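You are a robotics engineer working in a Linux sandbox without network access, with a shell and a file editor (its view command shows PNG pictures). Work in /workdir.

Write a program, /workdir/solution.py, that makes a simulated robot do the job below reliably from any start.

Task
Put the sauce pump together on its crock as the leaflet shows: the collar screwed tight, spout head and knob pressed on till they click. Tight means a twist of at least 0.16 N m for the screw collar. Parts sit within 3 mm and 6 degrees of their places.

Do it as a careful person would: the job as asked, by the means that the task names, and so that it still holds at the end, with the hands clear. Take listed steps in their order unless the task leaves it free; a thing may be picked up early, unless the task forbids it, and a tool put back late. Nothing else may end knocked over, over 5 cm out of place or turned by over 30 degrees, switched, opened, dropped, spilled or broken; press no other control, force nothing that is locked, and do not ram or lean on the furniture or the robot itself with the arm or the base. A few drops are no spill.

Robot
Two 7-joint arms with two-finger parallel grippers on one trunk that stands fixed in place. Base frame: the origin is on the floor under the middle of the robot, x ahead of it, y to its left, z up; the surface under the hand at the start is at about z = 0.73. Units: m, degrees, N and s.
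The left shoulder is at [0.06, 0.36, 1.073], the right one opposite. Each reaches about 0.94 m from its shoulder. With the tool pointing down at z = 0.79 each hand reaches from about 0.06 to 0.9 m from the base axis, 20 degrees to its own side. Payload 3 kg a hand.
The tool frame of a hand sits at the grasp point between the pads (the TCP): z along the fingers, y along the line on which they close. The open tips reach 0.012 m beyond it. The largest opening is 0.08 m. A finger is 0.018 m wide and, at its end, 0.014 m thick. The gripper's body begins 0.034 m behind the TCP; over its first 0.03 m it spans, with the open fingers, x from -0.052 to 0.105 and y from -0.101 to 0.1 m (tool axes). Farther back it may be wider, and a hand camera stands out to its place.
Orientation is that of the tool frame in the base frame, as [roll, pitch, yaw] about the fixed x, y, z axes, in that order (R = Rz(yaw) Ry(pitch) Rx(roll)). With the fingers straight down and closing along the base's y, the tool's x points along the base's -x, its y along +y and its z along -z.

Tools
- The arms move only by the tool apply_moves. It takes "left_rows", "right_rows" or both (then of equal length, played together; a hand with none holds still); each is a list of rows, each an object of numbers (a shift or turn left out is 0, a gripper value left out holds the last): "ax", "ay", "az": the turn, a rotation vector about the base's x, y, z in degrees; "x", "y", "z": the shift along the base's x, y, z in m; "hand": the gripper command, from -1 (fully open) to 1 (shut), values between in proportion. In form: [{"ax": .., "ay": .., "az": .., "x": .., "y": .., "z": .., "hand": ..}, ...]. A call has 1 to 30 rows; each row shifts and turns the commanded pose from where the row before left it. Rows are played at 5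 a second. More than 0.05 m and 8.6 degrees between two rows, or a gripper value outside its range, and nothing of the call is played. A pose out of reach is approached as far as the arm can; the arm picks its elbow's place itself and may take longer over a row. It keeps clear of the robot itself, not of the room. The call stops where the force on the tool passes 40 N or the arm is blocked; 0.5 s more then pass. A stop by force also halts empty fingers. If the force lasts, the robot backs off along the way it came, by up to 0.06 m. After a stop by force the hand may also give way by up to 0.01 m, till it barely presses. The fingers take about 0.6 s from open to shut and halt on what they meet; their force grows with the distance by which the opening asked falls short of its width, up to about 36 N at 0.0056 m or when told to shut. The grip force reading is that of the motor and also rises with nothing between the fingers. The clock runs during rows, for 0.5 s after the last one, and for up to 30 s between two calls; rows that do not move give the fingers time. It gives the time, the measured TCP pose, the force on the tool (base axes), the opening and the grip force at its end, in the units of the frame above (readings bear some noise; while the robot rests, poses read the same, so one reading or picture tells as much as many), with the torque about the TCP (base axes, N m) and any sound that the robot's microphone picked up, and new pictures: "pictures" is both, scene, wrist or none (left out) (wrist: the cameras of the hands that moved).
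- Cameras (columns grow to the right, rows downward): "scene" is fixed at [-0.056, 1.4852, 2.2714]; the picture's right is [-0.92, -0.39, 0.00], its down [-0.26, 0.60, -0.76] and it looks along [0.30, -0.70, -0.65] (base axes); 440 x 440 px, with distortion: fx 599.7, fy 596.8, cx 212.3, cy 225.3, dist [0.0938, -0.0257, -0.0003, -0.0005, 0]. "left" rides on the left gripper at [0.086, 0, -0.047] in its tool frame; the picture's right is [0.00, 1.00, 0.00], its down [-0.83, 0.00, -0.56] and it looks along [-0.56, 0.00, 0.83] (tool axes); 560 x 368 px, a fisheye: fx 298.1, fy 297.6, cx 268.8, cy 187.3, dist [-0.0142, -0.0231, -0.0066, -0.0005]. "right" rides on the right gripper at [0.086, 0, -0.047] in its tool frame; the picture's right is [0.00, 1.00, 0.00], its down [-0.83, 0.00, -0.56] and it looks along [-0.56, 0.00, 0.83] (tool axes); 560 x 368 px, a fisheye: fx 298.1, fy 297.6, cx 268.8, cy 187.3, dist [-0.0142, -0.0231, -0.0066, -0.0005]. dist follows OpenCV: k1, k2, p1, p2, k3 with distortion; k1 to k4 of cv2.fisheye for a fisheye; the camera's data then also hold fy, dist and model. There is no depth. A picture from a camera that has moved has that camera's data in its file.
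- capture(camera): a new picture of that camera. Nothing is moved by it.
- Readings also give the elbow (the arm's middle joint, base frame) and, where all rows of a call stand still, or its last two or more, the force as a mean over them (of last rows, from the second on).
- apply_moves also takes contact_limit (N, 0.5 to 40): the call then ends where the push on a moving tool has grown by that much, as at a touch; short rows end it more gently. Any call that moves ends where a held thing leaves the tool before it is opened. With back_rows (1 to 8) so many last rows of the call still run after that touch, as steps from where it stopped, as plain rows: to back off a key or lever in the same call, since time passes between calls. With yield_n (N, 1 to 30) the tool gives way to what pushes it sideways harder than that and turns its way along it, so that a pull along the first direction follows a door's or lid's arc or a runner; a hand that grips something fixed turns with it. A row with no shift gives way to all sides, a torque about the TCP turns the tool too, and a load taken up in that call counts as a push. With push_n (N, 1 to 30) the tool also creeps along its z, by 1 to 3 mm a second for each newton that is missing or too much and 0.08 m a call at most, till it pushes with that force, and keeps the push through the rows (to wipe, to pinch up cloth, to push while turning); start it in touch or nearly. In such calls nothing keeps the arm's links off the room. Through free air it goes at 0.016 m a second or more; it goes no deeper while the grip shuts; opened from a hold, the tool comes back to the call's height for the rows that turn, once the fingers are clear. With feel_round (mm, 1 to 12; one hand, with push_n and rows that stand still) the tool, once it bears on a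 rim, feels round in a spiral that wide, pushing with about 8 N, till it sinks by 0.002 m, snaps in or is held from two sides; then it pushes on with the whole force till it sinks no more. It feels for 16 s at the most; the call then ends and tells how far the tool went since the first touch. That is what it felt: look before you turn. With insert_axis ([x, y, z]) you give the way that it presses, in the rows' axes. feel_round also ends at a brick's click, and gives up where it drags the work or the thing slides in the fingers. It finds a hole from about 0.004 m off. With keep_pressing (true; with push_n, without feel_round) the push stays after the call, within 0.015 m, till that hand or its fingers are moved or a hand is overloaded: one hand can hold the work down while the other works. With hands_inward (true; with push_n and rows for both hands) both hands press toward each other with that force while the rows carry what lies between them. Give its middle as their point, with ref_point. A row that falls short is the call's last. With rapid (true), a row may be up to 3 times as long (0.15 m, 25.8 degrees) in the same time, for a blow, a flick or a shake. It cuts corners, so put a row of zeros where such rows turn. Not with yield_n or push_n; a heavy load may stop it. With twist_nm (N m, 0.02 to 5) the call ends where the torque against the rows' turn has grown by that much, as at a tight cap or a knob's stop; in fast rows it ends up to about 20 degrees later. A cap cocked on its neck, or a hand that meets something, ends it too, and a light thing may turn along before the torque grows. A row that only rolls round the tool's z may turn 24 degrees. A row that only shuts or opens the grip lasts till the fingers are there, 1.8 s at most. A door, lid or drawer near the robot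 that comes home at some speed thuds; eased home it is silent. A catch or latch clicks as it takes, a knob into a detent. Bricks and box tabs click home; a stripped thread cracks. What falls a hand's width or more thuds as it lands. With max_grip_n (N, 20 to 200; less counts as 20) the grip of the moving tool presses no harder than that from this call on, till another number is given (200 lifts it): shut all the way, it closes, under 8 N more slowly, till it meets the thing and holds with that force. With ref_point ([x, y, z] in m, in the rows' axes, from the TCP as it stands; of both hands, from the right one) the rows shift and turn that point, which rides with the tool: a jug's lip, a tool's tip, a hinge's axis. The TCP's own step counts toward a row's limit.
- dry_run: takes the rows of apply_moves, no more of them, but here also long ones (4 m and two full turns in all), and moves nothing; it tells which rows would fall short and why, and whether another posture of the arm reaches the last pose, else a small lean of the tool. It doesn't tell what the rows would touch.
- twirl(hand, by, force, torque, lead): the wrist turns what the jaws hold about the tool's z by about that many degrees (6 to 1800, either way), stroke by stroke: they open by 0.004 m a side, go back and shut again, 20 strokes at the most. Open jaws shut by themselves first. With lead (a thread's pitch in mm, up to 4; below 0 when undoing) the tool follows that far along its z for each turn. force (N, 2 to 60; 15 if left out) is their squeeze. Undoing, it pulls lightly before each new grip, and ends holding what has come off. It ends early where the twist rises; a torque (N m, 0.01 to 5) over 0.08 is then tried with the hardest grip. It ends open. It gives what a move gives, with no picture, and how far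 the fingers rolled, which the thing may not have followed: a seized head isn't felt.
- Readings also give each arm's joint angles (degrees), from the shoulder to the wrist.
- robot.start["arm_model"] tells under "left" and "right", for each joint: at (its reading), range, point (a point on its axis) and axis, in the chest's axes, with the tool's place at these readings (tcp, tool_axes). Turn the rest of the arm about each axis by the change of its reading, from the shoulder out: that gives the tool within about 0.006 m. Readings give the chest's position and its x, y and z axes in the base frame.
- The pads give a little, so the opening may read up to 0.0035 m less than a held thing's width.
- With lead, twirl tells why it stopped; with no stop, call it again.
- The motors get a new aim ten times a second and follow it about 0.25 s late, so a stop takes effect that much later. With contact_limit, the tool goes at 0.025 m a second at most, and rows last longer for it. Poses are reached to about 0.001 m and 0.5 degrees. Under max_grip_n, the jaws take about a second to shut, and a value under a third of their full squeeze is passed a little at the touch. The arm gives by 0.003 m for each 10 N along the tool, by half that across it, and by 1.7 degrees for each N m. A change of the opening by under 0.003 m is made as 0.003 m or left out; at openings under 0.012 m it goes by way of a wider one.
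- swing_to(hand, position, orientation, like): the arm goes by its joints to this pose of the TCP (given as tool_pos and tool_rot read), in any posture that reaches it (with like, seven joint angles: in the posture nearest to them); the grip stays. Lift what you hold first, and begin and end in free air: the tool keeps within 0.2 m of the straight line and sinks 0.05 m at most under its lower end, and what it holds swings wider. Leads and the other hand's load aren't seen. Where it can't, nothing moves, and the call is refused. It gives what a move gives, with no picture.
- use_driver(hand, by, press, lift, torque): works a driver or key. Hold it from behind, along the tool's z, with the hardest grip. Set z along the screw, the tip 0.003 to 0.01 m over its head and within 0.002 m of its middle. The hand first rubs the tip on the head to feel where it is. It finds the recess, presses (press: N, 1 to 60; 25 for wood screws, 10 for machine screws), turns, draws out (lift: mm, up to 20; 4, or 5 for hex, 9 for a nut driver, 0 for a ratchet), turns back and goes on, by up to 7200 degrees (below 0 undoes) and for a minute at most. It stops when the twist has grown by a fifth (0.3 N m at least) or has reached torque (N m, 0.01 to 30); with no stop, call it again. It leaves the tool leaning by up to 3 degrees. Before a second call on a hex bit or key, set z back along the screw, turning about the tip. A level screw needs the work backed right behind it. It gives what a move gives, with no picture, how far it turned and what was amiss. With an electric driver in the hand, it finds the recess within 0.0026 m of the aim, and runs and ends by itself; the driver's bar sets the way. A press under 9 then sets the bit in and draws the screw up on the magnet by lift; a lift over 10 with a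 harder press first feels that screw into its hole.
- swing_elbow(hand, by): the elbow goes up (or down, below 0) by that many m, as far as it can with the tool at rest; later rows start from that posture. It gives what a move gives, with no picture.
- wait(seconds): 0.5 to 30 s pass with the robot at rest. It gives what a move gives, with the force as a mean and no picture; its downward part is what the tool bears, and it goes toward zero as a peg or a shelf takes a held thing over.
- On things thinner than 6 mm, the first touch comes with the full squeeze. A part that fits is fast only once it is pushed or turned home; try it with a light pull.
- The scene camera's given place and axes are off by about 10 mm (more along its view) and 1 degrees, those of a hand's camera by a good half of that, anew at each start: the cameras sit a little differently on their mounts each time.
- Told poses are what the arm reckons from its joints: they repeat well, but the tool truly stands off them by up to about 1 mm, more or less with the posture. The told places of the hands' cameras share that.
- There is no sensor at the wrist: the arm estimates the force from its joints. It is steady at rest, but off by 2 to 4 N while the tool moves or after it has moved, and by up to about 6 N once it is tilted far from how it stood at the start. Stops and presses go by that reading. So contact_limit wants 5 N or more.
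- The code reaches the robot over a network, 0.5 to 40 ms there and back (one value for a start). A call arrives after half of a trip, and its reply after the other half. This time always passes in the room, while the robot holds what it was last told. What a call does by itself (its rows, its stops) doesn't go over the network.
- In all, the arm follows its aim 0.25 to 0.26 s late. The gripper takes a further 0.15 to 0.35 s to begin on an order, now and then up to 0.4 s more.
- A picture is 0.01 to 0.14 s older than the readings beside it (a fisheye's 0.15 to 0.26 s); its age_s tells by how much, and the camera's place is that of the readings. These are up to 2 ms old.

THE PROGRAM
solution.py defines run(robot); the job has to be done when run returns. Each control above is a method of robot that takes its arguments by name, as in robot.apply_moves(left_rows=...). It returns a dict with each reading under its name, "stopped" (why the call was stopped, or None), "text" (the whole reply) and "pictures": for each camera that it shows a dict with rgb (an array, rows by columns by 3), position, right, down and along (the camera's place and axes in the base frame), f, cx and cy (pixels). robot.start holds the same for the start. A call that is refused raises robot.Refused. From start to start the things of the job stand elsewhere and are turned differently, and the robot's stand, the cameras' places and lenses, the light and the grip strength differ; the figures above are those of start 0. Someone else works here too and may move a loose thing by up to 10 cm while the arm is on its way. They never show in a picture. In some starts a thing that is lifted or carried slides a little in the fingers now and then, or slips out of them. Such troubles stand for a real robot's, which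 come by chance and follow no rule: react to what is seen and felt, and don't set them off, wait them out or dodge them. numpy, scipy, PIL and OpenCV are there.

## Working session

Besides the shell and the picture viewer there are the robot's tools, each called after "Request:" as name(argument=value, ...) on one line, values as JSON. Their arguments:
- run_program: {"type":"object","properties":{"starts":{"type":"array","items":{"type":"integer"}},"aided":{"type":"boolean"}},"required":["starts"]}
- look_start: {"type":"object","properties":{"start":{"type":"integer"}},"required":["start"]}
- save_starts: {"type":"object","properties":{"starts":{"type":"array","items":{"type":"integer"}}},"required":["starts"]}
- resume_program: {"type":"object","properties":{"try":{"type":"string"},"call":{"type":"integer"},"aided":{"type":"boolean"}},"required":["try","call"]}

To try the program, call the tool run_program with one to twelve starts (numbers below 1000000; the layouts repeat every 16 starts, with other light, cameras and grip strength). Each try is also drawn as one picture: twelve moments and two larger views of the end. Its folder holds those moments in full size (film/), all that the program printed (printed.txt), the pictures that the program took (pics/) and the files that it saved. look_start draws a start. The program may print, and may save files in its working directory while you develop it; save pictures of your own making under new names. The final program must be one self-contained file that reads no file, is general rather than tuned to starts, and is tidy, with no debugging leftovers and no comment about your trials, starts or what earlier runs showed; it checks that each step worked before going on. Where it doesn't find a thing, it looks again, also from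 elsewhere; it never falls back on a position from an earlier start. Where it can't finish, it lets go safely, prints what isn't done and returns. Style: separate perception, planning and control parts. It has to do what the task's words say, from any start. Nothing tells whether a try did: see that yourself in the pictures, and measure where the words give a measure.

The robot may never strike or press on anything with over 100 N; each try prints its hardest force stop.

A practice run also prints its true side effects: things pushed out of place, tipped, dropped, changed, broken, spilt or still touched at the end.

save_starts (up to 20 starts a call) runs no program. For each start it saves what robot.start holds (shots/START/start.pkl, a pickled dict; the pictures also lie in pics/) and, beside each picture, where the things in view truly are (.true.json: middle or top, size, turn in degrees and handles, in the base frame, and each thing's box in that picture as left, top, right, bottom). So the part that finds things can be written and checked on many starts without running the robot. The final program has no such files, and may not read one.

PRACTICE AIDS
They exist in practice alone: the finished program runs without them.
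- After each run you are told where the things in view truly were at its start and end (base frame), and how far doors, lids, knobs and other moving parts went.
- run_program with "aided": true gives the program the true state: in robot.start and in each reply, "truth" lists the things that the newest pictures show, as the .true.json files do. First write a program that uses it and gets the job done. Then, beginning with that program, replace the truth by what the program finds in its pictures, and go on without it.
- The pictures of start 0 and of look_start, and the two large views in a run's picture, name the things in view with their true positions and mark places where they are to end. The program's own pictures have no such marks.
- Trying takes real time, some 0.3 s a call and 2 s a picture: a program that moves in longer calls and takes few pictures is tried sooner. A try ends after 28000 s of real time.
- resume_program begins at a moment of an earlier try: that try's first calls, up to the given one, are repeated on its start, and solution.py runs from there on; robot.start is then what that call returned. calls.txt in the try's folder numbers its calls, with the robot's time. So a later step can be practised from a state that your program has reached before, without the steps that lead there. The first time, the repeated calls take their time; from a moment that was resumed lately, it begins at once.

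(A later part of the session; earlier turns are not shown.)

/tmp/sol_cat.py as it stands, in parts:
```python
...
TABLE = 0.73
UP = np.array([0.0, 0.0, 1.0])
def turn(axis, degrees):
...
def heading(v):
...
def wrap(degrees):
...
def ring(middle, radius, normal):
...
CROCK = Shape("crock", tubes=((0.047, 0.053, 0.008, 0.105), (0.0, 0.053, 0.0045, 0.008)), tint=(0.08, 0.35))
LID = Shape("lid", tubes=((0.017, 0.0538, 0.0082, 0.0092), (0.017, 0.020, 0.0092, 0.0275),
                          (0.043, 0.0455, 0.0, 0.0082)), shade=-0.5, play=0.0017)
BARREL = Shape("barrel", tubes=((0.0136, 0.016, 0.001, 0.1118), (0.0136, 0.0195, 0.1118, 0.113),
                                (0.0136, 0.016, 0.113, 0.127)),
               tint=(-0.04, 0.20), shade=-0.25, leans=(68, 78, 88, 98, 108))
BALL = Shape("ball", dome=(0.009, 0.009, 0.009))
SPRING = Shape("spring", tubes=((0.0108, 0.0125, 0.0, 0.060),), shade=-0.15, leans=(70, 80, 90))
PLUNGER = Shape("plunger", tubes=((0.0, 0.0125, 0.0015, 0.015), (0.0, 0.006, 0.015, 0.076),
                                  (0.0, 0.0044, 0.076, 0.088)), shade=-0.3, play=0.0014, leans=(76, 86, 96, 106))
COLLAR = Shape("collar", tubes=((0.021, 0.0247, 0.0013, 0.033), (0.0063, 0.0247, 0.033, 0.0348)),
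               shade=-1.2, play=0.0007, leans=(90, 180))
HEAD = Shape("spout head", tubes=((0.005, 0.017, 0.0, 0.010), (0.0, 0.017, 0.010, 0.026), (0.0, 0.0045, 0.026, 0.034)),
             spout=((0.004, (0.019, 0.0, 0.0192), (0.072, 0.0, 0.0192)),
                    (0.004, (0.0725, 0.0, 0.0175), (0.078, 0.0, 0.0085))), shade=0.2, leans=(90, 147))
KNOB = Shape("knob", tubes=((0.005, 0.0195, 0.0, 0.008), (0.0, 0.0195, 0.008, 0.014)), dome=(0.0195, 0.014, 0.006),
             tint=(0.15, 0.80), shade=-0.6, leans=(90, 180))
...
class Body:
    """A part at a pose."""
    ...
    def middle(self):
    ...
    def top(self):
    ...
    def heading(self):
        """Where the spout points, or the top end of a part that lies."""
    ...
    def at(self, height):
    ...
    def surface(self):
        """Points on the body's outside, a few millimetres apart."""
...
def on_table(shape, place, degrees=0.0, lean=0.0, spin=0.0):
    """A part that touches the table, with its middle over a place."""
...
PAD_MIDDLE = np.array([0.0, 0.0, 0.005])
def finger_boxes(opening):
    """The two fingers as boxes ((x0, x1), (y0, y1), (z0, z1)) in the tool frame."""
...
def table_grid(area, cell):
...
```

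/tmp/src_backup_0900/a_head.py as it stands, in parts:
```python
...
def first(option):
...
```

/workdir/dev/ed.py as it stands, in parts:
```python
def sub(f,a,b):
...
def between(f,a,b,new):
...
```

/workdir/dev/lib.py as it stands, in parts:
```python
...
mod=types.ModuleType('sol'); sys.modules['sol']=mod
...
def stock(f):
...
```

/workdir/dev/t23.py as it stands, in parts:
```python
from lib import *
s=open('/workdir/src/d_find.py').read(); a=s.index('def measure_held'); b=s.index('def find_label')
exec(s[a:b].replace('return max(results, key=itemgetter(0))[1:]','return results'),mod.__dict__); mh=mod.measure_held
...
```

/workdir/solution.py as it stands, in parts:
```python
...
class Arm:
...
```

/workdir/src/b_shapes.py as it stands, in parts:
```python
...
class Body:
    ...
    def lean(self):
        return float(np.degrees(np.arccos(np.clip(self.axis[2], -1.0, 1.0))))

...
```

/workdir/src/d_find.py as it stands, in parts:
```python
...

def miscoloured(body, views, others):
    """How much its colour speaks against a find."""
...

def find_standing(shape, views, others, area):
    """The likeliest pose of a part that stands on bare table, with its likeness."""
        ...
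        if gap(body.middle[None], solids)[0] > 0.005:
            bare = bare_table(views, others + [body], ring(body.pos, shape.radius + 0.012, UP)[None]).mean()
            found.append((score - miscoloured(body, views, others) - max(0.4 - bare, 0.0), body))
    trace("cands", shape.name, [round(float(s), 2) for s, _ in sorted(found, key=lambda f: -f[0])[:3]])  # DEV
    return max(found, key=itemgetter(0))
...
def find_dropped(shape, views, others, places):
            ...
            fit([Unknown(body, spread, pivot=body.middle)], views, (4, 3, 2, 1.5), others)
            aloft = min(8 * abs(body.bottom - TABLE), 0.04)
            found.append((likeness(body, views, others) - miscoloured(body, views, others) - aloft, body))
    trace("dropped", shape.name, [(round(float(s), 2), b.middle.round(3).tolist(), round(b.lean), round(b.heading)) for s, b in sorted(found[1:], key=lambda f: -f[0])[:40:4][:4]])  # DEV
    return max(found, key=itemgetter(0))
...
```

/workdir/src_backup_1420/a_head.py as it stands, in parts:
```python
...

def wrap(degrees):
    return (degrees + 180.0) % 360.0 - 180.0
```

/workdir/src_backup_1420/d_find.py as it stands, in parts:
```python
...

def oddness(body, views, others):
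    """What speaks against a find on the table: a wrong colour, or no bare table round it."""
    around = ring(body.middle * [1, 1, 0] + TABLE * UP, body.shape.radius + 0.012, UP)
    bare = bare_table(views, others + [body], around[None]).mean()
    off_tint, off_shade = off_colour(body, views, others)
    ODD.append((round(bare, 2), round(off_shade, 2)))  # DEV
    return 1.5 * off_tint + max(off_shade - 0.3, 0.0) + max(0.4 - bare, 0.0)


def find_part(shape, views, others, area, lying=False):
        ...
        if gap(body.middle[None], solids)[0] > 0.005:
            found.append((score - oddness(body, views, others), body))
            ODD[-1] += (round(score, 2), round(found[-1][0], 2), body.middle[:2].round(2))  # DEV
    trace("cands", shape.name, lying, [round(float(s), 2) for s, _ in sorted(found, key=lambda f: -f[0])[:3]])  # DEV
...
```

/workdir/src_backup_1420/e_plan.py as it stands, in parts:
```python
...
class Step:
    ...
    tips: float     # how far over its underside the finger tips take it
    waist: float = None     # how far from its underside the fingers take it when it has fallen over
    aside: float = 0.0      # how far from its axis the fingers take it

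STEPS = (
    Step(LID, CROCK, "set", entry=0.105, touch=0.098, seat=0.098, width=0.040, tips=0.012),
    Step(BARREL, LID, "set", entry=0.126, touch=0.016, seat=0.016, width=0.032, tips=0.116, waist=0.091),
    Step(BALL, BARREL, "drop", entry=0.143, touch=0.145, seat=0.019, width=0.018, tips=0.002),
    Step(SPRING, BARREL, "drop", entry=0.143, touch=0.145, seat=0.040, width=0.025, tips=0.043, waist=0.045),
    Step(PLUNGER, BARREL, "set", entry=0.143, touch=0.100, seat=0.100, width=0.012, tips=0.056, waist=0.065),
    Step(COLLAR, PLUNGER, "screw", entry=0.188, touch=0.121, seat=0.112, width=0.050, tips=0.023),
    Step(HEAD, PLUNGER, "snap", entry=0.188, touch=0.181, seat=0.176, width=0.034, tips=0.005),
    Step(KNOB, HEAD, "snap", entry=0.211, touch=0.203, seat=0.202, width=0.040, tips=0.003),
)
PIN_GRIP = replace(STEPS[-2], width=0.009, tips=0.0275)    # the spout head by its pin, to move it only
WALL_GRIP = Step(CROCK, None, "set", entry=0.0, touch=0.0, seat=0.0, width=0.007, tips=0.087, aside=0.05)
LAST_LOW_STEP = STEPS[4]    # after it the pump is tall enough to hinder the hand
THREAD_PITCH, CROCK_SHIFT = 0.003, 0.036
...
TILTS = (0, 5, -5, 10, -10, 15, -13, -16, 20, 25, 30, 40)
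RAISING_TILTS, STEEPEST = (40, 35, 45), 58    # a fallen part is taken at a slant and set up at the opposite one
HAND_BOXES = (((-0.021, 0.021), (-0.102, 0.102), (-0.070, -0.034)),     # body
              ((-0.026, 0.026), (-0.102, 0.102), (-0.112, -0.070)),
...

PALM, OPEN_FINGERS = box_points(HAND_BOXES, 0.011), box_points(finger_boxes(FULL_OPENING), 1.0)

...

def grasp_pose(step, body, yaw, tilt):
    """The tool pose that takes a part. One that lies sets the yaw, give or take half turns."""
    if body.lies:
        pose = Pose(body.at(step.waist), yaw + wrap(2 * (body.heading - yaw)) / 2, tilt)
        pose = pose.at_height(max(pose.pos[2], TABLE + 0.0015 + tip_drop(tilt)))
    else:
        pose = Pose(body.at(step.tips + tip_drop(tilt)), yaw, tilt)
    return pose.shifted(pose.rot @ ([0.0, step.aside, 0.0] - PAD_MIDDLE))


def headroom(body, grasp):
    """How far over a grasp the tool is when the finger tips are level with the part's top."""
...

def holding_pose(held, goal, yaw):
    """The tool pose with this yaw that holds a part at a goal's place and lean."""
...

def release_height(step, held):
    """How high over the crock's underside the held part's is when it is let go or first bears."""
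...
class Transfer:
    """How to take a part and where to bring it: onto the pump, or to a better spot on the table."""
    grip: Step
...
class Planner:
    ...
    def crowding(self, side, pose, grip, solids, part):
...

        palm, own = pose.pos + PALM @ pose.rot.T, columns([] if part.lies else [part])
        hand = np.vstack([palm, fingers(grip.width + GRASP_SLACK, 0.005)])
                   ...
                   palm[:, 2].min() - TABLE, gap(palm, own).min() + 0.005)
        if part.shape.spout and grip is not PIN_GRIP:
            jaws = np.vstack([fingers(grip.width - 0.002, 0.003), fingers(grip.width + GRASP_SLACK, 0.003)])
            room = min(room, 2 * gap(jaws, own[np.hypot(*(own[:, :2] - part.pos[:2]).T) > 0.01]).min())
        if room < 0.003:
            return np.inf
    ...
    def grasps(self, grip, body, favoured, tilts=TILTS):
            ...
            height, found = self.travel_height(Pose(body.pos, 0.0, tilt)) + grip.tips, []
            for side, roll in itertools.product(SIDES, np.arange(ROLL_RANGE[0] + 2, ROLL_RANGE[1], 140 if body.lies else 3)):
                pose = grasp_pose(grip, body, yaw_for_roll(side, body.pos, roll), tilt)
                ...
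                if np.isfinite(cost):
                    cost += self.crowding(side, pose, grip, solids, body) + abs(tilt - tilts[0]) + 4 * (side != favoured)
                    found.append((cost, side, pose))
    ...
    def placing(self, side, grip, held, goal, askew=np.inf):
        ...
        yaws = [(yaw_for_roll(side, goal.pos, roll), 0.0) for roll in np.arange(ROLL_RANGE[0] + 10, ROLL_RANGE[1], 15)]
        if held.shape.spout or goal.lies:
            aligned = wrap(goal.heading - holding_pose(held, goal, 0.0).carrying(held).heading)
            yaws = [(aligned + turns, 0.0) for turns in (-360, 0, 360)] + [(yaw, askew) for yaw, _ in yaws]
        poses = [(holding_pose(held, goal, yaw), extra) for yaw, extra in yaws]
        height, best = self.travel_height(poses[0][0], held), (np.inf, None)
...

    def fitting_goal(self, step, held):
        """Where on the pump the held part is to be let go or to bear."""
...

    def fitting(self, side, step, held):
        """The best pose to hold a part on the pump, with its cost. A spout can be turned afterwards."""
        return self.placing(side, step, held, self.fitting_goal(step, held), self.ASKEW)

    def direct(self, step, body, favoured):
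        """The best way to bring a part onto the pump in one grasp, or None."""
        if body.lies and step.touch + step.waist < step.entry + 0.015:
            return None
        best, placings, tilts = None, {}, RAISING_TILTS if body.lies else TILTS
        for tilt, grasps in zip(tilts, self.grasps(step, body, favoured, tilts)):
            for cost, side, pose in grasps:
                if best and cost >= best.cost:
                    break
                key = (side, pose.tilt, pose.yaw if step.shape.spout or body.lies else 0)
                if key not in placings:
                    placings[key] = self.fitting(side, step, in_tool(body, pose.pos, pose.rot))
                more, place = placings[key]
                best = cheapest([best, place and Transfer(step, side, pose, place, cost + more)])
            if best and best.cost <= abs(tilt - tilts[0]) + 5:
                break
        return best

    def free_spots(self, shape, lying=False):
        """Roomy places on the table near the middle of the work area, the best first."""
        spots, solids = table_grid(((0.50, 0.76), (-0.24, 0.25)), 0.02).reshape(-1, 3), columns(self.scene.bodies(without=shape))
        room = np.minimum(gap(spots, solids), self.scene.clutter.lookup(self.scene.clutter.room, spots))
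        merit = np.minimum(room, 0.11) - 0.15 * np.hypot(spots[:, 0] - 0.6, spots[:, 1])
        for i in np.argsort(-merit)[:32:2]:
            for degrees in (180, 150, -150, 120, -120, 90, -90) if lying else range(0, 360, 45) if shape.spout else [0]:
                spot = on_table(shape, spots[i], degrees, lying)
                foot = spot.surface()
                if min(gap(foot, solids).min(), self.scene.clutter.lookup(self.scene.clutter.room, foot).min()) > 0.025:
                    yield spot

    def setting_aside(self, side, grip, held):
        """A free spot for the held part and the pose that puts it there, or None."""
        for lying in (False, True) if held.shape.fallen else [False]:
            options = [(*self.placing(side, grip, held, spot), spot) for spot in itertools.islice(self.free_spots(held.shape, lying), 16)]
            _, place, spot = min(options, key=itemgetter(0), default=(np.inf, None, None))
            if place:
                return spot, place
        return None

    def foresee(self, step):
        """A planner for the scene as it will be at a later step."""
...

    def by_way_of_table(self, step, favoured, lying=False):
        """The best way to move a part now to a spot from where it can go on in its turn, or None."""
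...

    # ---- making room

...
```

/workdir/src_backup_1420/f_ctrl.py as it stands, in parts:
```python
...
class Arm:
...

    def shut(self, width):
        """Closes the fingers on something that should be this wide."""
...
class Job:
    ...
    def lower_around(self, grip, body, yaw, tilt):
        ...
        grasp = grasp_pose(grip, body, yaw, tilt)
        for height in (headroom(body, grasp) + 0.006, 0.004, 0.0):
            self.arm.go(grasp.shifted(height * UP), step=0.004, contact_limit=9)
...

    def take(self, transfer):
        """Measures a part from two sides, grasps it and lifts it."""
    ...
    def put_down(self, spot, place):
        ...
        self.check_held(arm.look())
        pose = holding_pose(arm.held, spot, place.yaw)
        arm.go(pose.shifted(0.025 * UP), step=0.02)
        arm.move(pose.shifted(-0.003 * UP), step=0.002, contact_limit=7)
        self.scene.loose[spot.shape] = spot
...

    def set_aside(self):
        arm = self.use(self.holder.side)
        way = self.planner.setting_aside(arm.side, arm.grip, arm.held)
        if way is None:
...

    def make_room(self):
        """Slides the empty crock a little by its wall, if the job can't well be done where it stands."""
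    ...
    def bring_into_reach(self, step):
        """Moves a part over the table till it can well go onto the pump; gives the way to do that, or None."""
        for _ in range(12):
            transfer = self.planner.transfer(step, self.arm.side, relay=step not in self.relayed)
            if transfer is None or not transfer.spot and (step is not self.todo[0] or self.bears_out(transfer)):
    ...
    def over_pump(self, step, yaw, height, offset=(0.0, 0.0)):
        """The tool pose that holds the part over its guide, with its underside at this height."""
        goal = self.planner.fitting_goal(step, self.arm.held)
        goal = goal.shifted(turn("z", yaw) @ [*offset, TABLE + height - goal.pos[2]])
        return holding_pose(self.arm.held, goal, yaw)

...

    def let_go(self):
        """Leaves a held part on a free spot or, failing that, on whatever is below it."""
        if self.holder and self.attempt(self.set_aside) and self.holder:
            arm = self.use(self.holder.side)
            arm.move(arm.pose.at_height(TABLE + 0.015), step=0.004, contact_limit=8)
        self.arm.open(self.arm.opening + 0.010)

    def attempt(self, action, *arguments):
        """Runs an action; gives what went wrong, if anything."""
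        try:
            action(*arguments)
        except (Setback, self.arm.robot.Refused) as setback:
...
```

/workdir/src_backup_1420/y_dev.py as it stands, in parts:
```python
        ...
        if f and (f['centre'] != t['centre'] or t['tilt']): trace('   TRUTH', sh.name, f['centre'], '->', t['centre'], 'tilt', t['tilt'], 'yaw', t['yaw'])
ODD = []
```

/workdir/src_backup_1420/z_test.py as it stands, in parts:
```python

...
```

```bash
cd /workdir/dev && python - <<'EOF'
from ed import *
between('d_find.py','def miscoloured(','def find_standing(','''def oddness(body, views, others):
    """What speaks against a standing find: a wrong colour, or no bare table round it."""
    bare = bare_table(views, others + [body], ring(body.pos, body.shape.radius + 0.012, UP)[None]).mean()
    off_tint, off_shade = off_colour(body, views, others)
    return 1.5 * off_tint + max(off_shade - 0.3, 0.0) + max(0.4 - bare, 0.0)


''')
sub('d_find.py','''            bare = bare_table(views, others + [body], ring(body.pos, shape.radius + 0.012, UP)[None]).mean()
            found.append((score - miscoloured(body, views, others) - max(0.4 - bare, 0.0), body))
''','''            found.append((score - oddness(body, views, others), body))
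''')
sub('d_find.py','''            aloft = min(8 * abs(body.bottom - TABLE), 0.04)
            found.append((likeness(body, views, others) - miscoloured(body, views, others) - aloft, body))
''','''            doubt = min(8 * abs(body.bottom - TABLE), 0.04) + max(off_colour(body, views, others)[1] - 0.6, 0.0)
            found.append((likeness(body, views, others) - doubt, body))
''')
sub('y_dev.py','ODD = []','')
# ---------------- planning
between('e_plan.py','STEPS = (','WALL_GRIP =','''STEPS = (
    Step(LID, CROCK, "set", entry=0.105, touch=0.098, seat=0.098, width=0.040, tips=0.012),
    Step(BARREL, LID, "set", entry=0.126, touch=0.016, seat=0.016, width=0.032, tips=0.116, waist=0.060),
    Step(BALL, BARREL, "drop", entry=0.143, touch=0.145, seat=0.019, width=0.018, tips=0.002),
    Step(SPRING, BARREL, "drop", entry=0.143, touch=0.145, seat=0.040, width=0.025, tips=0.043, waist=0.022),
    Step(PLUNGER, BARREL, "set", entry=0.143, touch=0.100, seat=0.100, width=0.012, tips=0.056, waist=0.032),
    Step(COLLAR, PLUNGER, "screw", entry=0.188, touch=0.121, seat=0.112, width=0.050, tips=0.023, waist=0.008),
    Step(HEAD, PLUNGER, "snap", entry=0.188, touch=0.181, seat=0.176, width=0.034, tips=0.005, waist=0.002),
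    Step(KNOB, HEAD, "snap", entry=0.211, touch=0.203, seat=0.202, width=0.040, tips=0.003, waist=-0.001),
)
TOP_GRIPS = {HEAD: replace(STEPS[-2], width=0.009, tips=0.0275),    # only to move a part; the head by its pin
             KNOB: replace(STEPS[-1], tips=0.009)}
''')
sub('e_plan.py','''RAISING_TILTS, STEEPEST = (40, 35, 45), 58    # a fallen part is taken at a slant and set up at the opposite one
''','''STEEPEST, MEETING_PLACE = 55, np.array([0.55, 0.0, 1.11])
''')
sub('e_plan.py','''PALM, OPEN_FINGERS =''','''def box_gap(points, boxes):
    """How far the points keep from the boxes."""
    low, high = np.min(boxes, 2), np.max(boxes, 2)
    return np.linalg.norm(np.clip(points[:, None], low, high) - points[:, None], axis=2).min()


PALM, OPEN_FINGERS =''')
between('e_plan.py','def grasp_pose(','def headroom(','''def grasp_pose(step, body, yaw, tilt):
    """The tool pose that takes a part. One that lies sets the yaw, give or take half turns."""
    if body.fallen:
        pose = Pose(body.at(step.waist), yaw + body.lies * wrap(2 * (body.heading - yaw)) / 2, tilt)
        pose = pose.at_height(max(pose.pos[2], TABLE + 0.0015 + tip_drop(tilt)))
    else:
        pose = Pose(body.at(step.tips + tip_drop(tilt)), yaw, tilt)
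    return pose.shifted(pose.rot @ ([0.0, step.aside, 0.0] - PAD_MIDDLE))


''')
between('e_plan.py','def holding_pose(','def release_height(','''def holding_pose(held, place, yaw):
    """The tool pose with this yaw that holds a part upright with its underside at a place."""
    pose = Pose(place, yaw, upright_tilt(held))
    return pose.shifted(-pose.rot @ held.pos)


def meeting(side, step, held):
    """The poses at which a hand offers a fallen part and the other takes it by its top; None if they would touch."""
    lean = wrap(upright_tilt(held) + 40) - 40
    toward = -SIDES[side] * (90 if lean < 0 else 130)
    offer = Pose(MEETING_PLACE, toward if lean < 0 else wrap(toward + 180), lean / 2)
    grip = TOP_GRIPS.get(step.shape, step)
    take = Pose(offer.carrying(held).at(grip.tips + tip_drop(0)), wrap(toward + 180), -abs(lean) / 2)
    take = take.shifted(-take.rot @ PAD_MIDDLE)
    hand = offer.pos + np.vstack([PALM, box_points(finger_boxes(step.width), 0.003)]) @ offer.rot.T
    hand = (hand - take.pos) @ take.rot
    room = min(box_gap(hand, HAND_BOXES) - 0.005, box_gap(hand, finger_boxes(step.width)))
    return (offer, take) if room > 0.001 else None


''')
sub('e_plan.py','''    """How to take a part and where to bring it: onto the pump, or to a better spot on the table."""''',
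 '''    """How to take a part and where to bring it: onto the pump, to a better spot or to the other hand."""''')
sub('e_plan.py','columns([] if part.lies else [part])','columns([part])')
sub('e_plan.py','''        if part.shape.spout and grip is not PIN_GRIP:
            jaws = np.vstack([fingers(grip.width - 0.002, 0.003), fingers(grip.width + GRASP_SLACK, 0.003)])
            room = min(room, 2 * gap(jaws, own[np.hypot(*(own[:, :2] - part.pos[:2]).T) > 0.01]).min())
''','''        if part.shape.spout and grip in STEPS:
            jaws = np.vstack([fingers(grip.width - 0.002, 0.003), fingers(grip.width + GRASP_SLACK, 0.003)])
            room = min(room, 2 * gap(jaws, own[own[:, 2] == part.shape.spout[0][0]]).min())
''')
sub('e_plan.py','np.arange(ROLL_RANGE[0] + 2, ROLL_RANGE[1], 140 if body.lies else 3)','np.arange(ROLL_RANGE[0] + 2, ROLL_RANGE[1], 70 if body.lies else 3)')
sub('e_plan.py','''+ abs(tilt - tilts[0]) + 4''','''+ abs(tilt) + 4''')
sub('e_plan.py','''        if held.shape.spout or goal.lies:
            aligned = wrap(goal.heading - holding_pose(held, goal, 0.0).carrying(held).heading)''','''        if held.shape.spout:
            aligned = wrap(goal.heading - holding_pose(held, goal.pos, 0.0).carrying(held).heading)''')
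sub('e_plan.py','poses = [(holding_pose(held, goal, yaw), extra)','poses = [(holding_pose(held, goal.pos, yaw), extra)')
between('e_plan.py','    def direct(','    def foresee(','''    def direct(self, step, body, favoured):
        """The best way to bring a part onto the pump in one grasp, or None."""
        best, placings = None, {}
        for tilt, grasps in zip(TILTS, self.grasps(step, body, favoured)):
            for cost, side, pose in grasps:
                if best and cost >= best.cost:
                    break
                key = (side, pose.tilt, pose.yaw if step.shape.spout else 0)
                if key not in placings:
                    placings[key] = self.fitting(side, step, in_tool(body, pose.pos, pose.rot))
                more, place = placings[key]
                best = cheapest([best, place and Transfer(step, side, pose, place, cost + more)])
            if best and best.cost <= abs(tilt) + 5:
                break
        return best

    def gatherings(self, step, favoured):
        """Ways to take a fallen part so that the other hand can take it over, the best first."""
        body = self.scene.loose[step.shape]
        for cost, side, pose in sorted(itertools.chain.from_iterable(self.grasps(step, body, favoured)), key=itemgetter(0)):
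            poses = meeting(side, step, in_tool(body, pose.pos, pose.rot))
            if poses and np.isfinite(self.strain(side, pose, self.travel_height(pose))):
                yield Transfer(step, side, pose, poses[0], cost)

    def free_spots(self, shape):
        """Roomy places on the table near the middle of the work area, the best first."""
        spots, solids = table_grid(((0.50, 0.76), (-0.24, 0.25)), 0.02).reshape(-1, 3), columns(self.scene.bodies(without=shape))
        room = np.minimum(gap(spots, solids), self.scene.clutter.lookup(self.scene.clutter.room, spots))
        merit = np.minimum(room, 0.11) - 0.15 * np.hypot(spots[:, 0] - 0.6, spots[:, 1])
        for i in np.argsort(-merit)[:32:2]:
            for degrees in range(0, 360, 45) if shape.spout else [0]:
                spot = on_table(shape, spots[i], degrees)
                foot = spot.surface()
                if min(gap(foot, solids).min(), self.scene.clutter.lookup(self.scene.clutter.room, foot).min()) > 0.025:
                    yield spot

    def setting_aside(self, side, grip, held):
        """A free spot for the held part and the pose that puts it there, or None."""
        options = [(*self.placing(side, grip, held, spot), spot) for spot in itertools.islice(self.free_spots(held.shape), 16)]
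        _, place, spot = min(options, key=itemgetter(0), default=(np.inf, None, None))
        return place and (spot, place)

''')
between('e_plan.py','    def by_way_of_table(','    # ---- making room','''    def by_way_of_table(self, step, favoured):
        """The best way to move a part now to a spot from where it can go on in its turn, or None."""
        body, later, best = self.scene.loose[step.shape], self.foresee(step), None
        grips = [step, TOP_GRIPS[HEAD]] if step.shape is HEAD else [step]
        grasps = [(cost + 15 * (grip is not step), grip, side, pose) for grip in grips
                  for found in self.grasps(grip, body, favoured) for cost, side, pose in found[:3]]
        grasps = sorted(grasps, key=itemgetter(0))[:6]
        for spot in itertools.islice(self.free_spots(step.shape), 12) if grasps else ():
            later.scene.loose[step.shape] = spot
            onward = later.direct(step, spot, favoured)
            for cost, grip, side, pose in grasps if onward else ():
                more, place = self.placing(side, grip, in_tool(body, pose.pos, pose.rot), spot)
                best = cheapest([best, place and Transfer(grip, side, pose, place, cost + more + onward.cost + 15, spot)])
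            if best and best.cost < grasps[0][0] + 0.65 * self.AWKWARD:
                break
        return best

    def transfer(self, step, favoured, relay=True):
        """The way to get a part onto the pump in its turn: directly, or first to a better spot. None if there is none."""
        best = self.foresee(step).direct(step, self.scene.loose[step.shape], favoured)
        if not best or relay and best.cost > self.AWKWARD:
            best = cheapest([best, self.by_way_of_table(step, favoured)])
        return best

''')
sub('e_plan.py',"            if poses and np.isfinite(self.strain(side, pose, self.travel_height(pose))):","            if poses:")
# ---------------- control
sub('f_ctrl.py','''    def shut(self, width):''','''    def back_off(self, distance=0.06):
        self.move(self.pose.shifted(-distance * self.rot[:, 2]), step=0.01)

    def close_on(self, goal, width, depth, way=UP):
        """Slips the open fingers over a part, coming from one way, and closes them."""
        for distance in (depth + 0.006, 0.004):
            self.go(goal.shifted(distance * way), step=0.004, contact_limit=9)
        self.move(goal, step=0.004, contact_limit=9)
        self.shut(width)
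        trace("  grip", self.opening, (self.pos - goal.pos).round(4) * 1000, self.force)  # DEV

    def shut(self, width):''')
between('f_ctrl.py','        for height in (headroom(body, grasp) + 0.006, 0.004, 0.0):','    def take(','''        self.arm.close_on(grasp, grip.width, headroom(body, grasp))

''')
sub('f_ctrl.py','''        pose = holding_pose(arm.held, spot, place.yaw)
        arm.go(pose.shifted(0.025 * UP), step=0.02)
        arm.move(pose.shifted(-0.003 * UP), step=0.002, contact_limit=7)''','''        pose = holding_pose(arm.held, spot.pos, place.yaw)
        arm.go(pose.shifted(0.025 * UP), step=0.02)
        arm.move(pose.shifted(-0.004 * UP), step=0.002, contact_limit=7)
        compare("  put down", arm.load)  # DEV''')
between('f_ctrl.py','    def set_aside(','        way = self.planner.setting_aside','''    def hand_over(self):
        """Passes a part that was picked up fallen to the other hand, which takes it by its top."""
        giver, taker = sorted(self.arms.values(), key=lambda arm: arm is not self.holder)
        grip = TOP_GRIPS.get(giver.held.shape, giver.grip)
        for _ in range(2):
            self.check_held(giver.look())
            poses = meeting(giver.side, giver.grip, giver.held)
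            if poses is None:
                raise Setback(f"the other hand can't get at the {grip.shape.name}")
            self.travel(poses[0])
        goal, body, self.arm = poses[1].shifted(giver.pos - poses[0].pos), giver.load, taker
        trace("HANDOVER", poses, giver.joints); compare("  offered", body)  # DEV
        self.travel(goal.shifted(0.07 * body.axis), grip.width + GRASP_SLACK)
        try:
            taker.close_on(goal, grip.width, grip.shape.height - grip.tips, body.axis)
        except Setback:
            taker.open(grip.width + GRASP_SLACK)
            taker.back_off()
            raise
        taker.robot.capture(camera="scene"); trace("  taker", taker.joints)  # DEV
        giver.open(giver.opening + GRASP_SLACK)
        taker.hold(body, grip)
        giver.back_off()
        self.arm = giver

    def set_aside(self):
        """Stands the held part on a free spot."""
        if abs(upright_tilt(self.use(self.holder.side).held)) > STEEPEST:
            self.hand_over()
        arm = self.use(self.holder.side)
''')
sub('f_ctrl.py','''    def make_room(self):''','''    def stand_up(self, step):
        """Picks up a part that has fallen over and stands it on the table again."""
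        transfer = next(filter(self.bears_out, itertools.islice(self.planner.gatherings(step, self.arm.side), 12)), None)
        if transfer is None:
            raise Setback(f"there is no clear way to pick up the {step.shape.name}")
        self.take(transfer)
        self.set_aside()

    def make_room(self):''')
sub('f_ctrl.py','''        for _ in range(12):
            transfer = self.planner.transfer(''','''        if self.scene.loose[step.shape].fallen:
            self.stand_up(step)
        for _ in range(12):
            transfer = self.planner.transfer(''')
sub('f_ctrl.py','''        goal = self.planner.fitting_goal(step, self.arm.held)
        goal = goal.shifted(turn("z", yaw) @ [*offset, TABLE + height - goal.pos[2]])
        return holding_pose(self.arm.held, goal, yaw)''','''        place = self.scene.fitted(step.guide).pos * [1, 1, 0] + turn("z", yaw) @ [*offset, TABLE + height]
        return holding_pose(self.arm.held, place, yaw)''')
between('e_plan.py','    def fitting_goal(','    def direct(','''    def fitting(self, side, step, held):
        """The best pose to hold a part on the pump, with its cost. A spout can be turned afterwards."""
        place = self.scene.fitted(step.guide).pos * [1, 1, 0] + (TABLE + release_height(step, held)) * UP
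        return self.placing(side, step, held, Body(step.shape, place, turn("z", self.scene.label)), self.ASKEW)

''')
EOF
grep -n "PIN_GRIP\|RAISING\|lying\|fitting_goal" ../src/*.py; cat t42.py; cat t13.py | head -40
```

```text
from lib import *
mod.trace=lambda *a:None
rng=np.random.default_rng(int(sys.argv[1]))
for f in SURV[int(sys.argv[1])::2]:
    V,M,T,B,d=stock(f); out=f.split('/')[-2][4:]
    C=Clutter(V,list(B.values()))
    for i in (1,3,4):
        S=Scene(); S.pump=[B['crock']]; S.loose={b.shape:b for n,b in B.items() if n!='crock'}; S.clutter=C; S.label=heading(T['crock'].rot[:,0])
        P=Planner(S).foresee(STEPS[i]); S=P.scene; st=STEPS[i]; b=S.loose.pop(st.shape)
        for k in range(50):
            a=rng.uniform(-180,180); l=on_table(st.shape,b.pos+turn('z',a)[:,0]*(st.shape.height/2+st.shape.radius),a,True); pts=l.surface()
            if gap(pts,columns(S.bodies())).min()>0.002 and C.lookup(C.room,pts).min()>0.002: break
        S.loose[st.shape]=l; t0=time.time(); out+=f' || {st.shape.name[:3]} '
        for k in range(4):
            t=P.transfer(st,'left',relay=k==0); out+='NONE' if t is None else f"{'L' if t.spot and t.spot.lies else 'U' if t.spot else 'P'}{t.cost:.0f} "
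            if t is None or not t.spot: break
            S.loose[st.shape]=t.spot
        out+=f' {time.time()-t0:.0f}s'
    print(out,flush=True)
from lib import *
for f in SURV[int(sys.argv[1])::2]:
    V,M,T,B,d=stock(f); S=Scene(); S.pump=[B['crock']]; S.loose={b.shape:b for n,b in B.items() if n!='crock'}; S.clutter=Clutter(V,S.bodies()); P=Planner(S)
    S.label=label=heading(T['crock'].rot[:,0]); side='left'; out=f.split('/')[-2][4:]; t0=time.time()
    show=lambda st,t:f" | {st.shape.name[:4]} "+('NONE' if t is None else f"{t.side[0]}{t.grasp.tilt:+.0f} c{t.cost:.0f}{' RELAY' if t.spot else ''}{' pin' if t.grip is PIN_GRIP else ''}")
    for i,st in enumerate(STEPS):
        if st.shape is PLUNGER:
            for l in STEPS[i+1:]:
                t=P.transfer(l,side)
                if t is None or t.spot: out+=show(l,t)+' early'
                if t and t.spot: S.loose[l.shape]=t.spot
        for k in range(2):
            t=P.transfer(st,side); out+=show(st,t)
            if t is None or not t.spot: break
            S.loose[st.shape]=t.spot
        if t: side=t.side
        del S.loose[st.shape]
        if st.way!='drop': S.pump.append(Body(st.shape,S.pump[0].pos+st.seat*UP,turn('z',label)))
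    print(out,round(time.time()-t0),flush=True)
```

```bash
cd /workdir/dev && python - <<'EOF'
from ed import *
sub('e_plan.py','70 if body.lies else 3','140 if body.lies else 3')
between('f_ctrl.py','    def let_go(','    def attempt(','''    def let_go(self):
        """Stands a held part on the table or, failing that, lowers it as it is till it touches."""
        if self.holder and self.attempt(self.set_aside) and self.holder:
            arm = self.use(self.holder.side)
            spot = next(self.planner.free_spots(arm.held.shape), None)
            if spot:
                self.travel(Pose(spot.pos, yaw_for_roll(arm.side, spot.pos, -30)), exact=False)
            arm.move(arm.pose.at_height(TABLE + 0.015), step=0.004, contact_limit=8)
        self.arm.open(self.arm.opening + 0.010)

''')
EOF
sed -i 's/t.grip is PIN_GRIP/t.grip is not st/' t13.py
cat > t42.py <<'EOF'
from lib import *
mod.trace=lambda *a:None
rng=np.random.default_rng(int(sys.argv[1]))
R={1:[(88.2,0)],3:[(90,0)],4:[(96.5,0)],5:[(90,0),(180,0)],6:[(90,81),(146.8,-74)],7:[(180,0)]}
for f in SURV[int(sys.argv[1])::2]:
    V,M,T,B,d=stock(f); out=f.split('/')[-2][4:]
    C=Clutter(V,list(B.values())); t0=time.time()
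    for i in R:
      out+=f' || {STEPS[i].shape.name[:3]}'
      for lean,spin in R[i]:
        S=Scene(); S.pump=[B['crock']]; S.loose={b.shape:b for n,b in B.items() if n!='crock'}; S.clutter=C; S.label=heading(T['crock'].rot[:,0])
        P=Planner(S).foresee(STEPS[i]); S=P.scene; st=STEPS[i]; b=S.loose.pop(st.shape)
        for k in range(50):
            a=rng.uniform(-180,180); l=on_table(st.shape,b.pos+turn('z',a+rng.normal()*40)[:,0]*(st.shape.height/2+st.shape.radius),a,lean,spin); pts=l.surface()
            if gap(pts,columns(S.bodies())).min()>0.002 and C.lookup(C.room,pts).min()>0.002: break
        S.loose[st.shape]=l
        t=next(P.gatherings(st,'left'),None)
        if t is None: out+=' NONE%d'%sum(map(len,P.grasps(st,l,'left'))); continue
        out+=f" {t.side[0]}{t.grasp.tilt:+.0f}/{t.place.tilt:+.0f}c{t.cost:.0f}"
        held=in_tool(l,t.grasp.pos,t.grasp.rot); o,k=meeting(t.side,st,held); h=in_tool(o.carrying(held),k.pos,k.rot)
        assert abs(upright_tilt(h))<0.1,upright_tilt(h)
        if not P.setting_aside('left' if t.side=='right' else 'right',TOP_GRIPS.get(st.shape,st),h): out+='NOSPOT'
    print(out,round(time.time()-t0),flush=True)
EOF
(python t42.py 0 > /tmp/a.txt 2>&1 & python t42.py 1 > /tmp/b.txt 2>&1; wait); cat /tmp/a.txt /tmp/b.txt | cut -c1-220
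```

```text
start0 || bar NONE0 || spr l-16/-53c38 || plu l+10/+53c10 || col l+20/+55c27 l+0/-90c2 || spo r+0/-45c20 l+0/-73c3 || kno l-5/-92c5 7
start2 || bar NONE0 || spr l+0/-45c3 || plu r+0/-48c18 || col l+0/-45c2 l+0/-90c0 || spo r+0/-45c35 r+0/-73c9 || kno l+0/-90c0 9
start4 || bar NONE0 || spr NONE0 || plu r+0/-48c5 || col l+20/+55c27 l+0/-90c0 || spo NONE0 r+0/-107c7 || kno l+0/-90c2 5
start6 || bar l+20/-34c41 || spr NONE0 || plu l+10/+53c87 || col l+30/+60c47 l+0/-90c0 || spo NONE12 l+0/-107c3 || kno l+0/-90c0 10
start8 || bar NONE0 || spr NONE0 || plu r+20/-38c43 || col r+0/-45c4 l+0/-90c0 || spo r+5/-42c24 r+0/-73c8 || kno l+0/-90c2 8
start10 || bar r+15/+52c51 || spr r-16/-53c31 || plu r+0/-48c70 || col r+0/-45c5 l+0/-90c0 || spo r+0/-45c34 r+0/-73c8 || kno l+0/-90c0 11
start12 || bar NONE0 || spr r+0/-45c6 || plu NONE0 || col r-5/-48c12 l+0/-90c0 || spo r+0/-45c20 l-16/-81c43 || kno l+0/-90c0 8
start15 || bar r+0/-44c6 || spr l+10/-40c34 || plu r-16/-56c181 || col l+0/-45c1 l+0/-90c0 || spo r+15/+52c53 NONE0 || kno l+0/-90c0 12
start1 || bar NONE0 || spr l+15/+52c27 || plu l+20/-38c37 || col l+0/-45c1 l+0/-90c1 || spo NONE0 NONE0 || kno NONE22 8
start3 || bar l+0/-44c144 || spr l+0/-45c1 || plu l+0/-48c2 || col l+0/-45c1 l+0/-90c0 || spo r+15/+52c46 r+0/-107c7 || kno l+0/-90c0 8
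start5 || bar NONE0 || spr l+0/-45c0 || plu r+10/+53c16 || col l+0/-45c1 l+0/-90c0 || spo NONE0 l+0/-107c5 || kno l+0/-90c0 9
start7 || bar l+15/+52c28 || spr l+0/-45c22 || plu l+0/-48c159 || col l+25/+58c35 l+0/-90c0 || spo l+15/+52c43 l-16/-81c26 || kno NONE40 11
start9 || bar NONE0 || spr NONE6 || plu r+25/+61c43 || col NONE0 l-5/-92c6 || spo r-13/-51c42 r-10/-78c19 || kno l+0/-90c2 9
start11 || bar r+0/-44c10 || spr NONE0 || plu r+0/-48c153 || col r+0/-45c6 r+0/-90c4 || spo NONE0 l+25/-61c62 || kno r+5/-88c45 10
start14 || bar l+5/-42c141 || spr NONE0 || plu r+0/-48c14 || col NONE0 l+0/-90c5 || spo NONE0 NONE0 || kno l+0/-90c0 8
```

```bash
cd /workdir/dev && cat > t61.py <<'EOF'
from lib import *
mod.trace=lambda *a:None
rng=np.random.default_rng(int(sys.argv[1]))
R={1:[(88.2,0)],3:[(90,0)],4:[(96.5,0)],5:[(90,0),(180,0)],6:[(90,81),(146.8,-74)],7:[(180,0)]}
cases=[]
for f in SURV[int(sys.argv[1])::2]:
    V,M,T,B,d=stock(f); out=f.split('/')[-2][4:]
    C=Clutter(V,list(B.values())); t0=time.time()
    for i in R:
      for lean,spin in R[i]:
        S=Scene(); S.pump=[B['crock']]; S.loose={b.shape:b for n,b in B.items() if n!='crock'}; S.clutter=C; S.label=heading(T['crock'].rot[:,0])
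        P=Planner(S).foresee(STEPS[i]); S=P.scene; st=STEPS[i]; b=S.loose.pop(st.shape)
        for k in range(50):
            a=rng.uniform(-180,180); l=on_table(st.shape,b.pos+turn('z',a+rng.normal()*40)[:,0]*(st.shape.height/2+st.shape.radius),a,lean,spin); pts=l.surface()
            if gap(pts,columns(S.bodies())).min()>0.002 and C.lookup(C.room,pts).min()>0.002: break
        S.loose[st.shape]=l
        ok=lambda st=st:next(P.gatherings(st,'left'),None) is not None
        if ok(): continue
        w=[round(x,3) for x in np.arange(0.01,st.shape.height,0.015) if st.shape.height>.05 and ok(replace(st,waist=x))]
        g=[round(x,3) for x in np.arange(0.005,st.shape.height,0.015) if any(P.grasps(replace(st,waist=x),l,None,(0,20,30,40,50,55,-16)))]
        rem=[]
        for s in list(S.loose):
            if s is not st.shape:
                o=S.loose.pop(s)
                if ok(): rem.append(s.name)
                S.loose[s]=o
        p=S.pump; S.pump=[]; nop=ok(); S.pump=p
        print(out,st.shape.name,lean,l.middle[:2].round(2),round(l.heading),'d pump',round(np.hypot(*(l.middle-p[0].pos)[:2]),3),'waists',*w,'| any',*g,'| remove',rem,'nopump',nop,flush=True)
EOF
(python t61.py 0 > /tmp/a.txt 2>&1 & python t61.py 1 > /tmp/b.txt 2>&1; wait); cat /tmp/a.txt /tmp/b.txt | cut -c1-220
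```

```text
start0 barrel 88.2 [0.72 0.11] 49 d pump 0.185 waists 0.01 0.025 0.04 | any 0.005 0.02 0.035 0.05 0.125 | remove ['knob'] nopump False
start2 barrel 88.2 [ 0.78 -0.02] 179 d pump 0.084 waists | any | remove [] nopump True
start4 barrel 88.2 [ 0.68 -0.05] -39 d pump 0.135 waists | any 0.125 | remove [] nopump True
start4 spring 90 [0.67 0.04] -150 d pump 0.103 waists | any | remove [] nopump True
start4 spout head 90 [ 0.83 -0.06] -18 d pump 0.127 waists | any | remove [] nopump True
start6 spring 90 [0.8  0.05] -72 d pump 0.134 waists | any | remove ['plunger'] nopump False
start6 spout head 90 [0.56 0.1 ] -175 d pump 0.122 waists | any 0.005 0.02 | remove [] nopump True
start8 barrel 88.2 [ 0.74 -0.2 ] -84 d pump 0.191 waists 0.01 0.025 0.085 0.1 | any 0.005 0.02 0.08 0.095 0.11 0.125 | remove ['spout head'] nopump False
start8 spring 90 [0.62 0.13] -21 d pump 0.164 waists | any 0.05 | remove ['collar'] nopump False
start12 barrel 88.2 [0.69 0.05] 160 d pump 0.096 waists 0.01 0.025 0.04 | any 0.02 0.035 | remove [] nopump False
start12 plunger 96.5 [ 0.68 -0.07] -4 d pump 0.208 waists | any 0.05 0.065 0.08 | remove ['collar'] nopump False
start15 spout head 146.8 [ 0.75 -0.11] 172 d pump 0.1 waists | any | remove [] nopump True
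start1 barrel 88.2 [0.78 0.08] 4 d pump 0.107 waists 0.1 | any 0.08 0.11 0.125 | remove [] nopump False
start1 spout head 90 [0.84 0.04] 90 d pump 0.186 waists | any | remove [] nopump False
start1 spout head 146.8 [ 0.82 -0.03] -122 d pump 0.218 waists | any 0.02 | remove [] nopump False
start1 knob 180 [0.8  0.22] 42 d pump 0.122 waists | any 0.005 | remove [] nopump True
start5 barrel 88.2 [0.54 0.02] 48 d pump 0.206 waists 0.01 0.025 0.04 | any 0.005 0.02 0.035 0.05 0.11 0.125 | remove ['spring'] nopump False
start5 spout head 90 [ 0.62 -0.01] 95 d pump 0.124 waists | any | remove [] nopump True
start7 knob 180 [0.66 0.22] -180 d pump 0.109 waists | any 0.005 | remove [] nopump True
start9 barrel 88.2 [ 0.63 -0.18] 97 d pump 0.139 waists 0.01 0.025 0.07 0.085 0.1 | any 0.005 0.02 0.08 0.095 | remove ['spring'] nopump False
start9 spring 90 [ 0.65 -0.2 ] -126 d pump 0.167 waists | any 0.005 0.02 0.035 0.05 | remove [] nopump True
start9 collar 90 [0.71 0.04] 125 d pump 0.144 waists | any | remove [] nopump True
start11 spring 90 [ 0.57 -0.06] 176 d pump 0.13 waists 0.01 | any 0.005 | remove ['collar'] nopump True
start11 spout head 90 [ 0.54 -0.08] -2 d pump 0.148 waists | any | remove [] nopump True
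start14 spring 90 [0.72 0.01] -168 d pump 0.098 waists | any | remove [] nopump False
start14 collar 90 [0.61 0.18] -123 d pump 0.124 waists | any | remove [] nopump True
start14 spout head 90 [0.78 0.09] -163 d pump 0.08 waists | any | remove [] nopump True
start14 spout head 146.8 [0.84 0.06] -18 d pump 0.141 waists | any | remove [] nopump True
```

```bash
cd /workdir/dev && python - <<'EOF'
from ed import *
sub('e_plan.py',"    waist: float = None     # how far from its underside the fingers take it when it has fallen over","    foot: float = None      # how far from its underside the fingers reach when it has fallen over, at least")
for a,b in (('waist=0.060','foot=0.020'),('waist=0.022','foot=0.019'),('waist=0.032','foot=0.035'),('waist=0.008','foot=0.017'),('waist=0.002','foot=0.011'),('waist=-0.001','foot=0.006')): sub('e_plan.py',a,b)
sub('e_plan.py','''        pose = Pose(body.at(step.waist), yaw + body.lies * wrap(2 * (body.heading - yaw)) / 2, tilt)
        pose = pose.at_height(max(pose.pos[2], TABLE + 0.0015 + tip_drop(tilt)))
''','''        pose = Pose(body.pos, yaw + body.lies * wrap(2 * (body.heading - yaw)) / 2, tilt)
        pose = pose.shifted((step.foot - tip_drop(angle_between(pose.rot[:, 2], body.axis))) * body.axis)
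        pose = pose.at_height(max(pose.pos[2], TABLE + 0.0015 + tip_drop(tilt)))
''')
sub('a_head.py','''def wrap(''','''def angle_between(a, b):
    return float(np.degrees(np.arccos(np.clip(np.dot(a, b), -1.0, 1.0))))


def wrap(''')
sub('b_shapes.py',"return float(np.degrees(np.arccos(np.clip(self.axis[2], -1.0, 1.0))))","return angle_between(self.axis, UP)")
between('e_plan.py','    def gatherings(','    def free_spots(','''    def gatherings(self, step, favoured):
        """Ways to take a fallen part so that the other hand can take it over, the best first."""
        body = self.scene.loose[step.shape]
        grips = [replace(step, foot=foot) for foot in np.arange(step.foot, step.tips - 0.005, 0.015)] or [step]
        grasps = [(cost + 150 * abs(grip.foot - step.shape.height / 2), grip, side, pose) for grip in grips
                  for found in self.grasps(grip, body, favoured) for cost, side, pose in found]
        for cost, grip, side, pose in sorted(grasps, key=itemgetter(0)):
            poses = meeting(side, grip, in_tool(body, pose.pos, pose.rot))
            if poses:
                yield Transfer(grip, side, pose, poses[0], cost)

''')
EOF
(python t42.py 0 > /tmp/a.txt 2>&1 & python t42.py 1 > /tmp/b.txt 2>&1; wait); cat /tmp/a.txt /tmp/b.txt | grep -o NONE | wc -l;  cat /tmp/a.txt /tmp/b.txt | cut -c1-220 | tail -4
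(python t13.py 0 > /tmp/a.txt 2>&1 & python t13.py 1 > /tmp/b.txt 2>&1; wait); cat /tmp/a.txt /tmp/b.txt | cut -c1-260
```

```text
20
start7 || bar l+0/+44c2 || spr l+0/-45c22 || plu l+0/-48c157 || col l+20/+55c32 l+0/-90c0 || spo l+15/+52c32 l-16/-81c27 || kno l+25/-78c29 10
start9 || bar r+20/+54c36 || spr NONE5 || plu r-16/-56c34 || col NONE0 l-5/-92c7 || spo r-13/-51c33 r-10/-78c18 || kno l+0/-90c3 9
start11 || bar r+0/-44c6 || spr l-16/-53c38 || plu r+0/-48c154 || col r+0/-45c6 r+0/-90c4 || spo NONE0 l+30/-58c61 || kno r+5/-88c44 11
start14 || bar l+0/-44c10 || spr NONE0 || plu r+0/-48c15 || col NONE0 l+0/-90c5 || spo NONE0 NONE0 || kno l+0/-90c1 10
start0 | lid l+5 c8 | barr r+0 c4 | ball r-13 c70 | spri r+0 c0 | plun r+0 c0 | coll r-5 c8 | spou r+0 c3 | knob l-5 c13 9
start2 | lid l+0 c0 | barr r-16 c28 | ball l+0 c4 | spri l+0 c0 | plun r-10 c19 | coll l+0 c4 | spou r-10 c19 | knob l+0 c5 11
start4 | lid l+0 c1 | barr l+5 c7 | ball l+0 c1 | spri l-16 c24 | plun l+0 c3 | coll l+0 c4 | spou r-13 c21 | knob l-5 c16 11
start6 | lid l+0 c0 | barr l-10 c14 | ball r-5 c9 | spri l-5 c42 | plun l+0 c20 | coll l+0 c0 | spou l-10 c56 | knob l+0 c1 25
start8 | lid l+0 c0 | barr r+0 c5 | ball r+0 c0 | spri r+0 c0 | plun r+0 c1 | coll r+0 c0 | spou r+0 c3 | knob r+0 c1 4
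start10 | lid l+0 c0 | barr r+0 c4 | ball r+0 c3 | spri r+0 c0 | plun r+0 c0 | coll r+0 c0 | spou r-5 c33 | knob l-10 c16 17
start12 | lid l+0 c0 | barr l-5 c8 | ball l+0 c0 | spri r+0 c10 | plun l+0 c4 | coll l+0 c0 | spou l+0 c4 | knob l+0 c1 6
start15 | lid l+0 c0 | barr r+0 c4 | ball r+0 c0 | spri r+0 c1 | spou r+0 c37 RELAY pin early | plun r+5 c8 | coll r+0 c0 | spou r+0 c3 | knob r+0 c0 17
start1 | lid l+0 c0 | barr l+0 c0 | ball l+0 c10 | spri l+0 c0 | spou l+25 c81 RELAY pin early | knob l+0 c28 RELAY early | plun l+0 c1 | coll l+0 c0 | spou l+0 c9 | knob l+0 c2 14
start3 | lid l+0 c2 | barr l+0 c0 | ball r-10 c14 | spri l+0 c5 | plun l+0 c0 | coll l+0 c0 | spou r-10 c18 | knob l+0 c4 12
start5 | lid l+0 c4 | barr r+0 c4 | ball r-5 c6 | spri r+0 c0 | plun r+0 c0 | coll r+0 c0 | spou r-16 c26 | knob r+0 c0 19
start7 | lid l+0 c2 | barr l+0 c0 | ball r+0 c4 | spri r+0 c0 | plun r+0 c9 | coll r+0 c0 | spou l+5 c11 | knob l-16 c23 13
start9 | lid l+0 c0 | barr r+0 c4 | ball r+0 c2 | spri r+0 c0 | plun r+0 c0 | coll r+5 c8 | spou r+10 c12 | knob r+0 c1 7
start11 | lid l+0 c0 | barr r+0 c4 | ball r+0 c0 | spri r+0 c0 | plun r+0 c0 | coll r+0 c0 | spou r+0 c2 | knob l+15 c42 11
start14 | lid l+0 c0 | barr l+0 c0 | ball l+0 c0 | spri r-10 c16 | spou l+5 c115 RELAY pin early | plun r+5 c9 | coll l+0 c4 | spou l+0 c9 | knob l+0 c1 47
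```

```bash
cd /workdir && cat > dev/z_topple.py <<'EOF'


_take, _done = Job.take, set()
VICTIMS = (BARREL, SPRING, PLUNGER, COLLAR, HEAD, KNOB)
def _topple(self, transfer):
    _take(self, transfer)
    arm, shape = self.arm, transfer.grip.shape
    if shape in _done or shape not in VICTIMS: return
    _done.add(shape)
    rng = np.random.default_rng(int(abs(self.scene.pump[0].pos[0]) * 1e7) + len(_done))
    spots = list(itertools.islice(self.planner.free_spots(shape), 0, 48 if shape.spout else 6, 8 if shape.spout else 1))
    solids = columns(self.scene.bodies())
    for _ in range(300):
        spot = spots[rng.integers(len(spots))]
        tilt = upright_tilt(arm.held) + (rng.uniform(28, 40) if shape.height > 0.05 else rng.uniform(50, 62))
        pose = Pose(spot.pos, yaw_for_roll(arm.side, spot.pos, rng.uniform(-170, 80)), min(tilt, 54.9))
        low = pose.carrying(arm.held)
        pose = pose.shifted((spot.pos - low.middle) * [1, 1, 0] + (TABLE - low.bottom + (0.004 if shape.height > 0.05 else rng.uniform(0.04, 0.11))) * UP)
        if self.planner.strain(arm.side, pose, pose.pos[2] + 0.2) + self.planner.crowding(arm.side, pose, transfer.grip, solids, Body(BALL, spot.pos * 0)) < 30: break
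    else:
        return
    self.travel(pose); arm.go(pose, step=0.015)
    arm.open(0.08); arm.rest(3); arm.back_off(0.04)
    trace("TOPPLED", shape.name)
    raise Setback("toppled on purpose")
Job.take = _topple
EOF
cp dev/z_topple.py src/z_test.py && cat src/[a-z]_*.py > solution.py && python -m py_compile solution.py && cat > dev/rec.sh <<'EOF'
#!/bin/bash
for d in "$@"; do echo "== $d"; grep -h "TOPP\|SETB\|dropped\|news\|survey.*TILT\|TAKE\|HANDOVER\|offered\|put down\|grip \|UNRE\|SLIP\|Trace\|stopped\|crack\|rest.*TILT" $d/trace.txt | sed 's/array//g; s/np.float64//g' | cut -c1-${W:-190}; done
EOF
chmod +x dev/rec.sh
```

```text
(no output)
```

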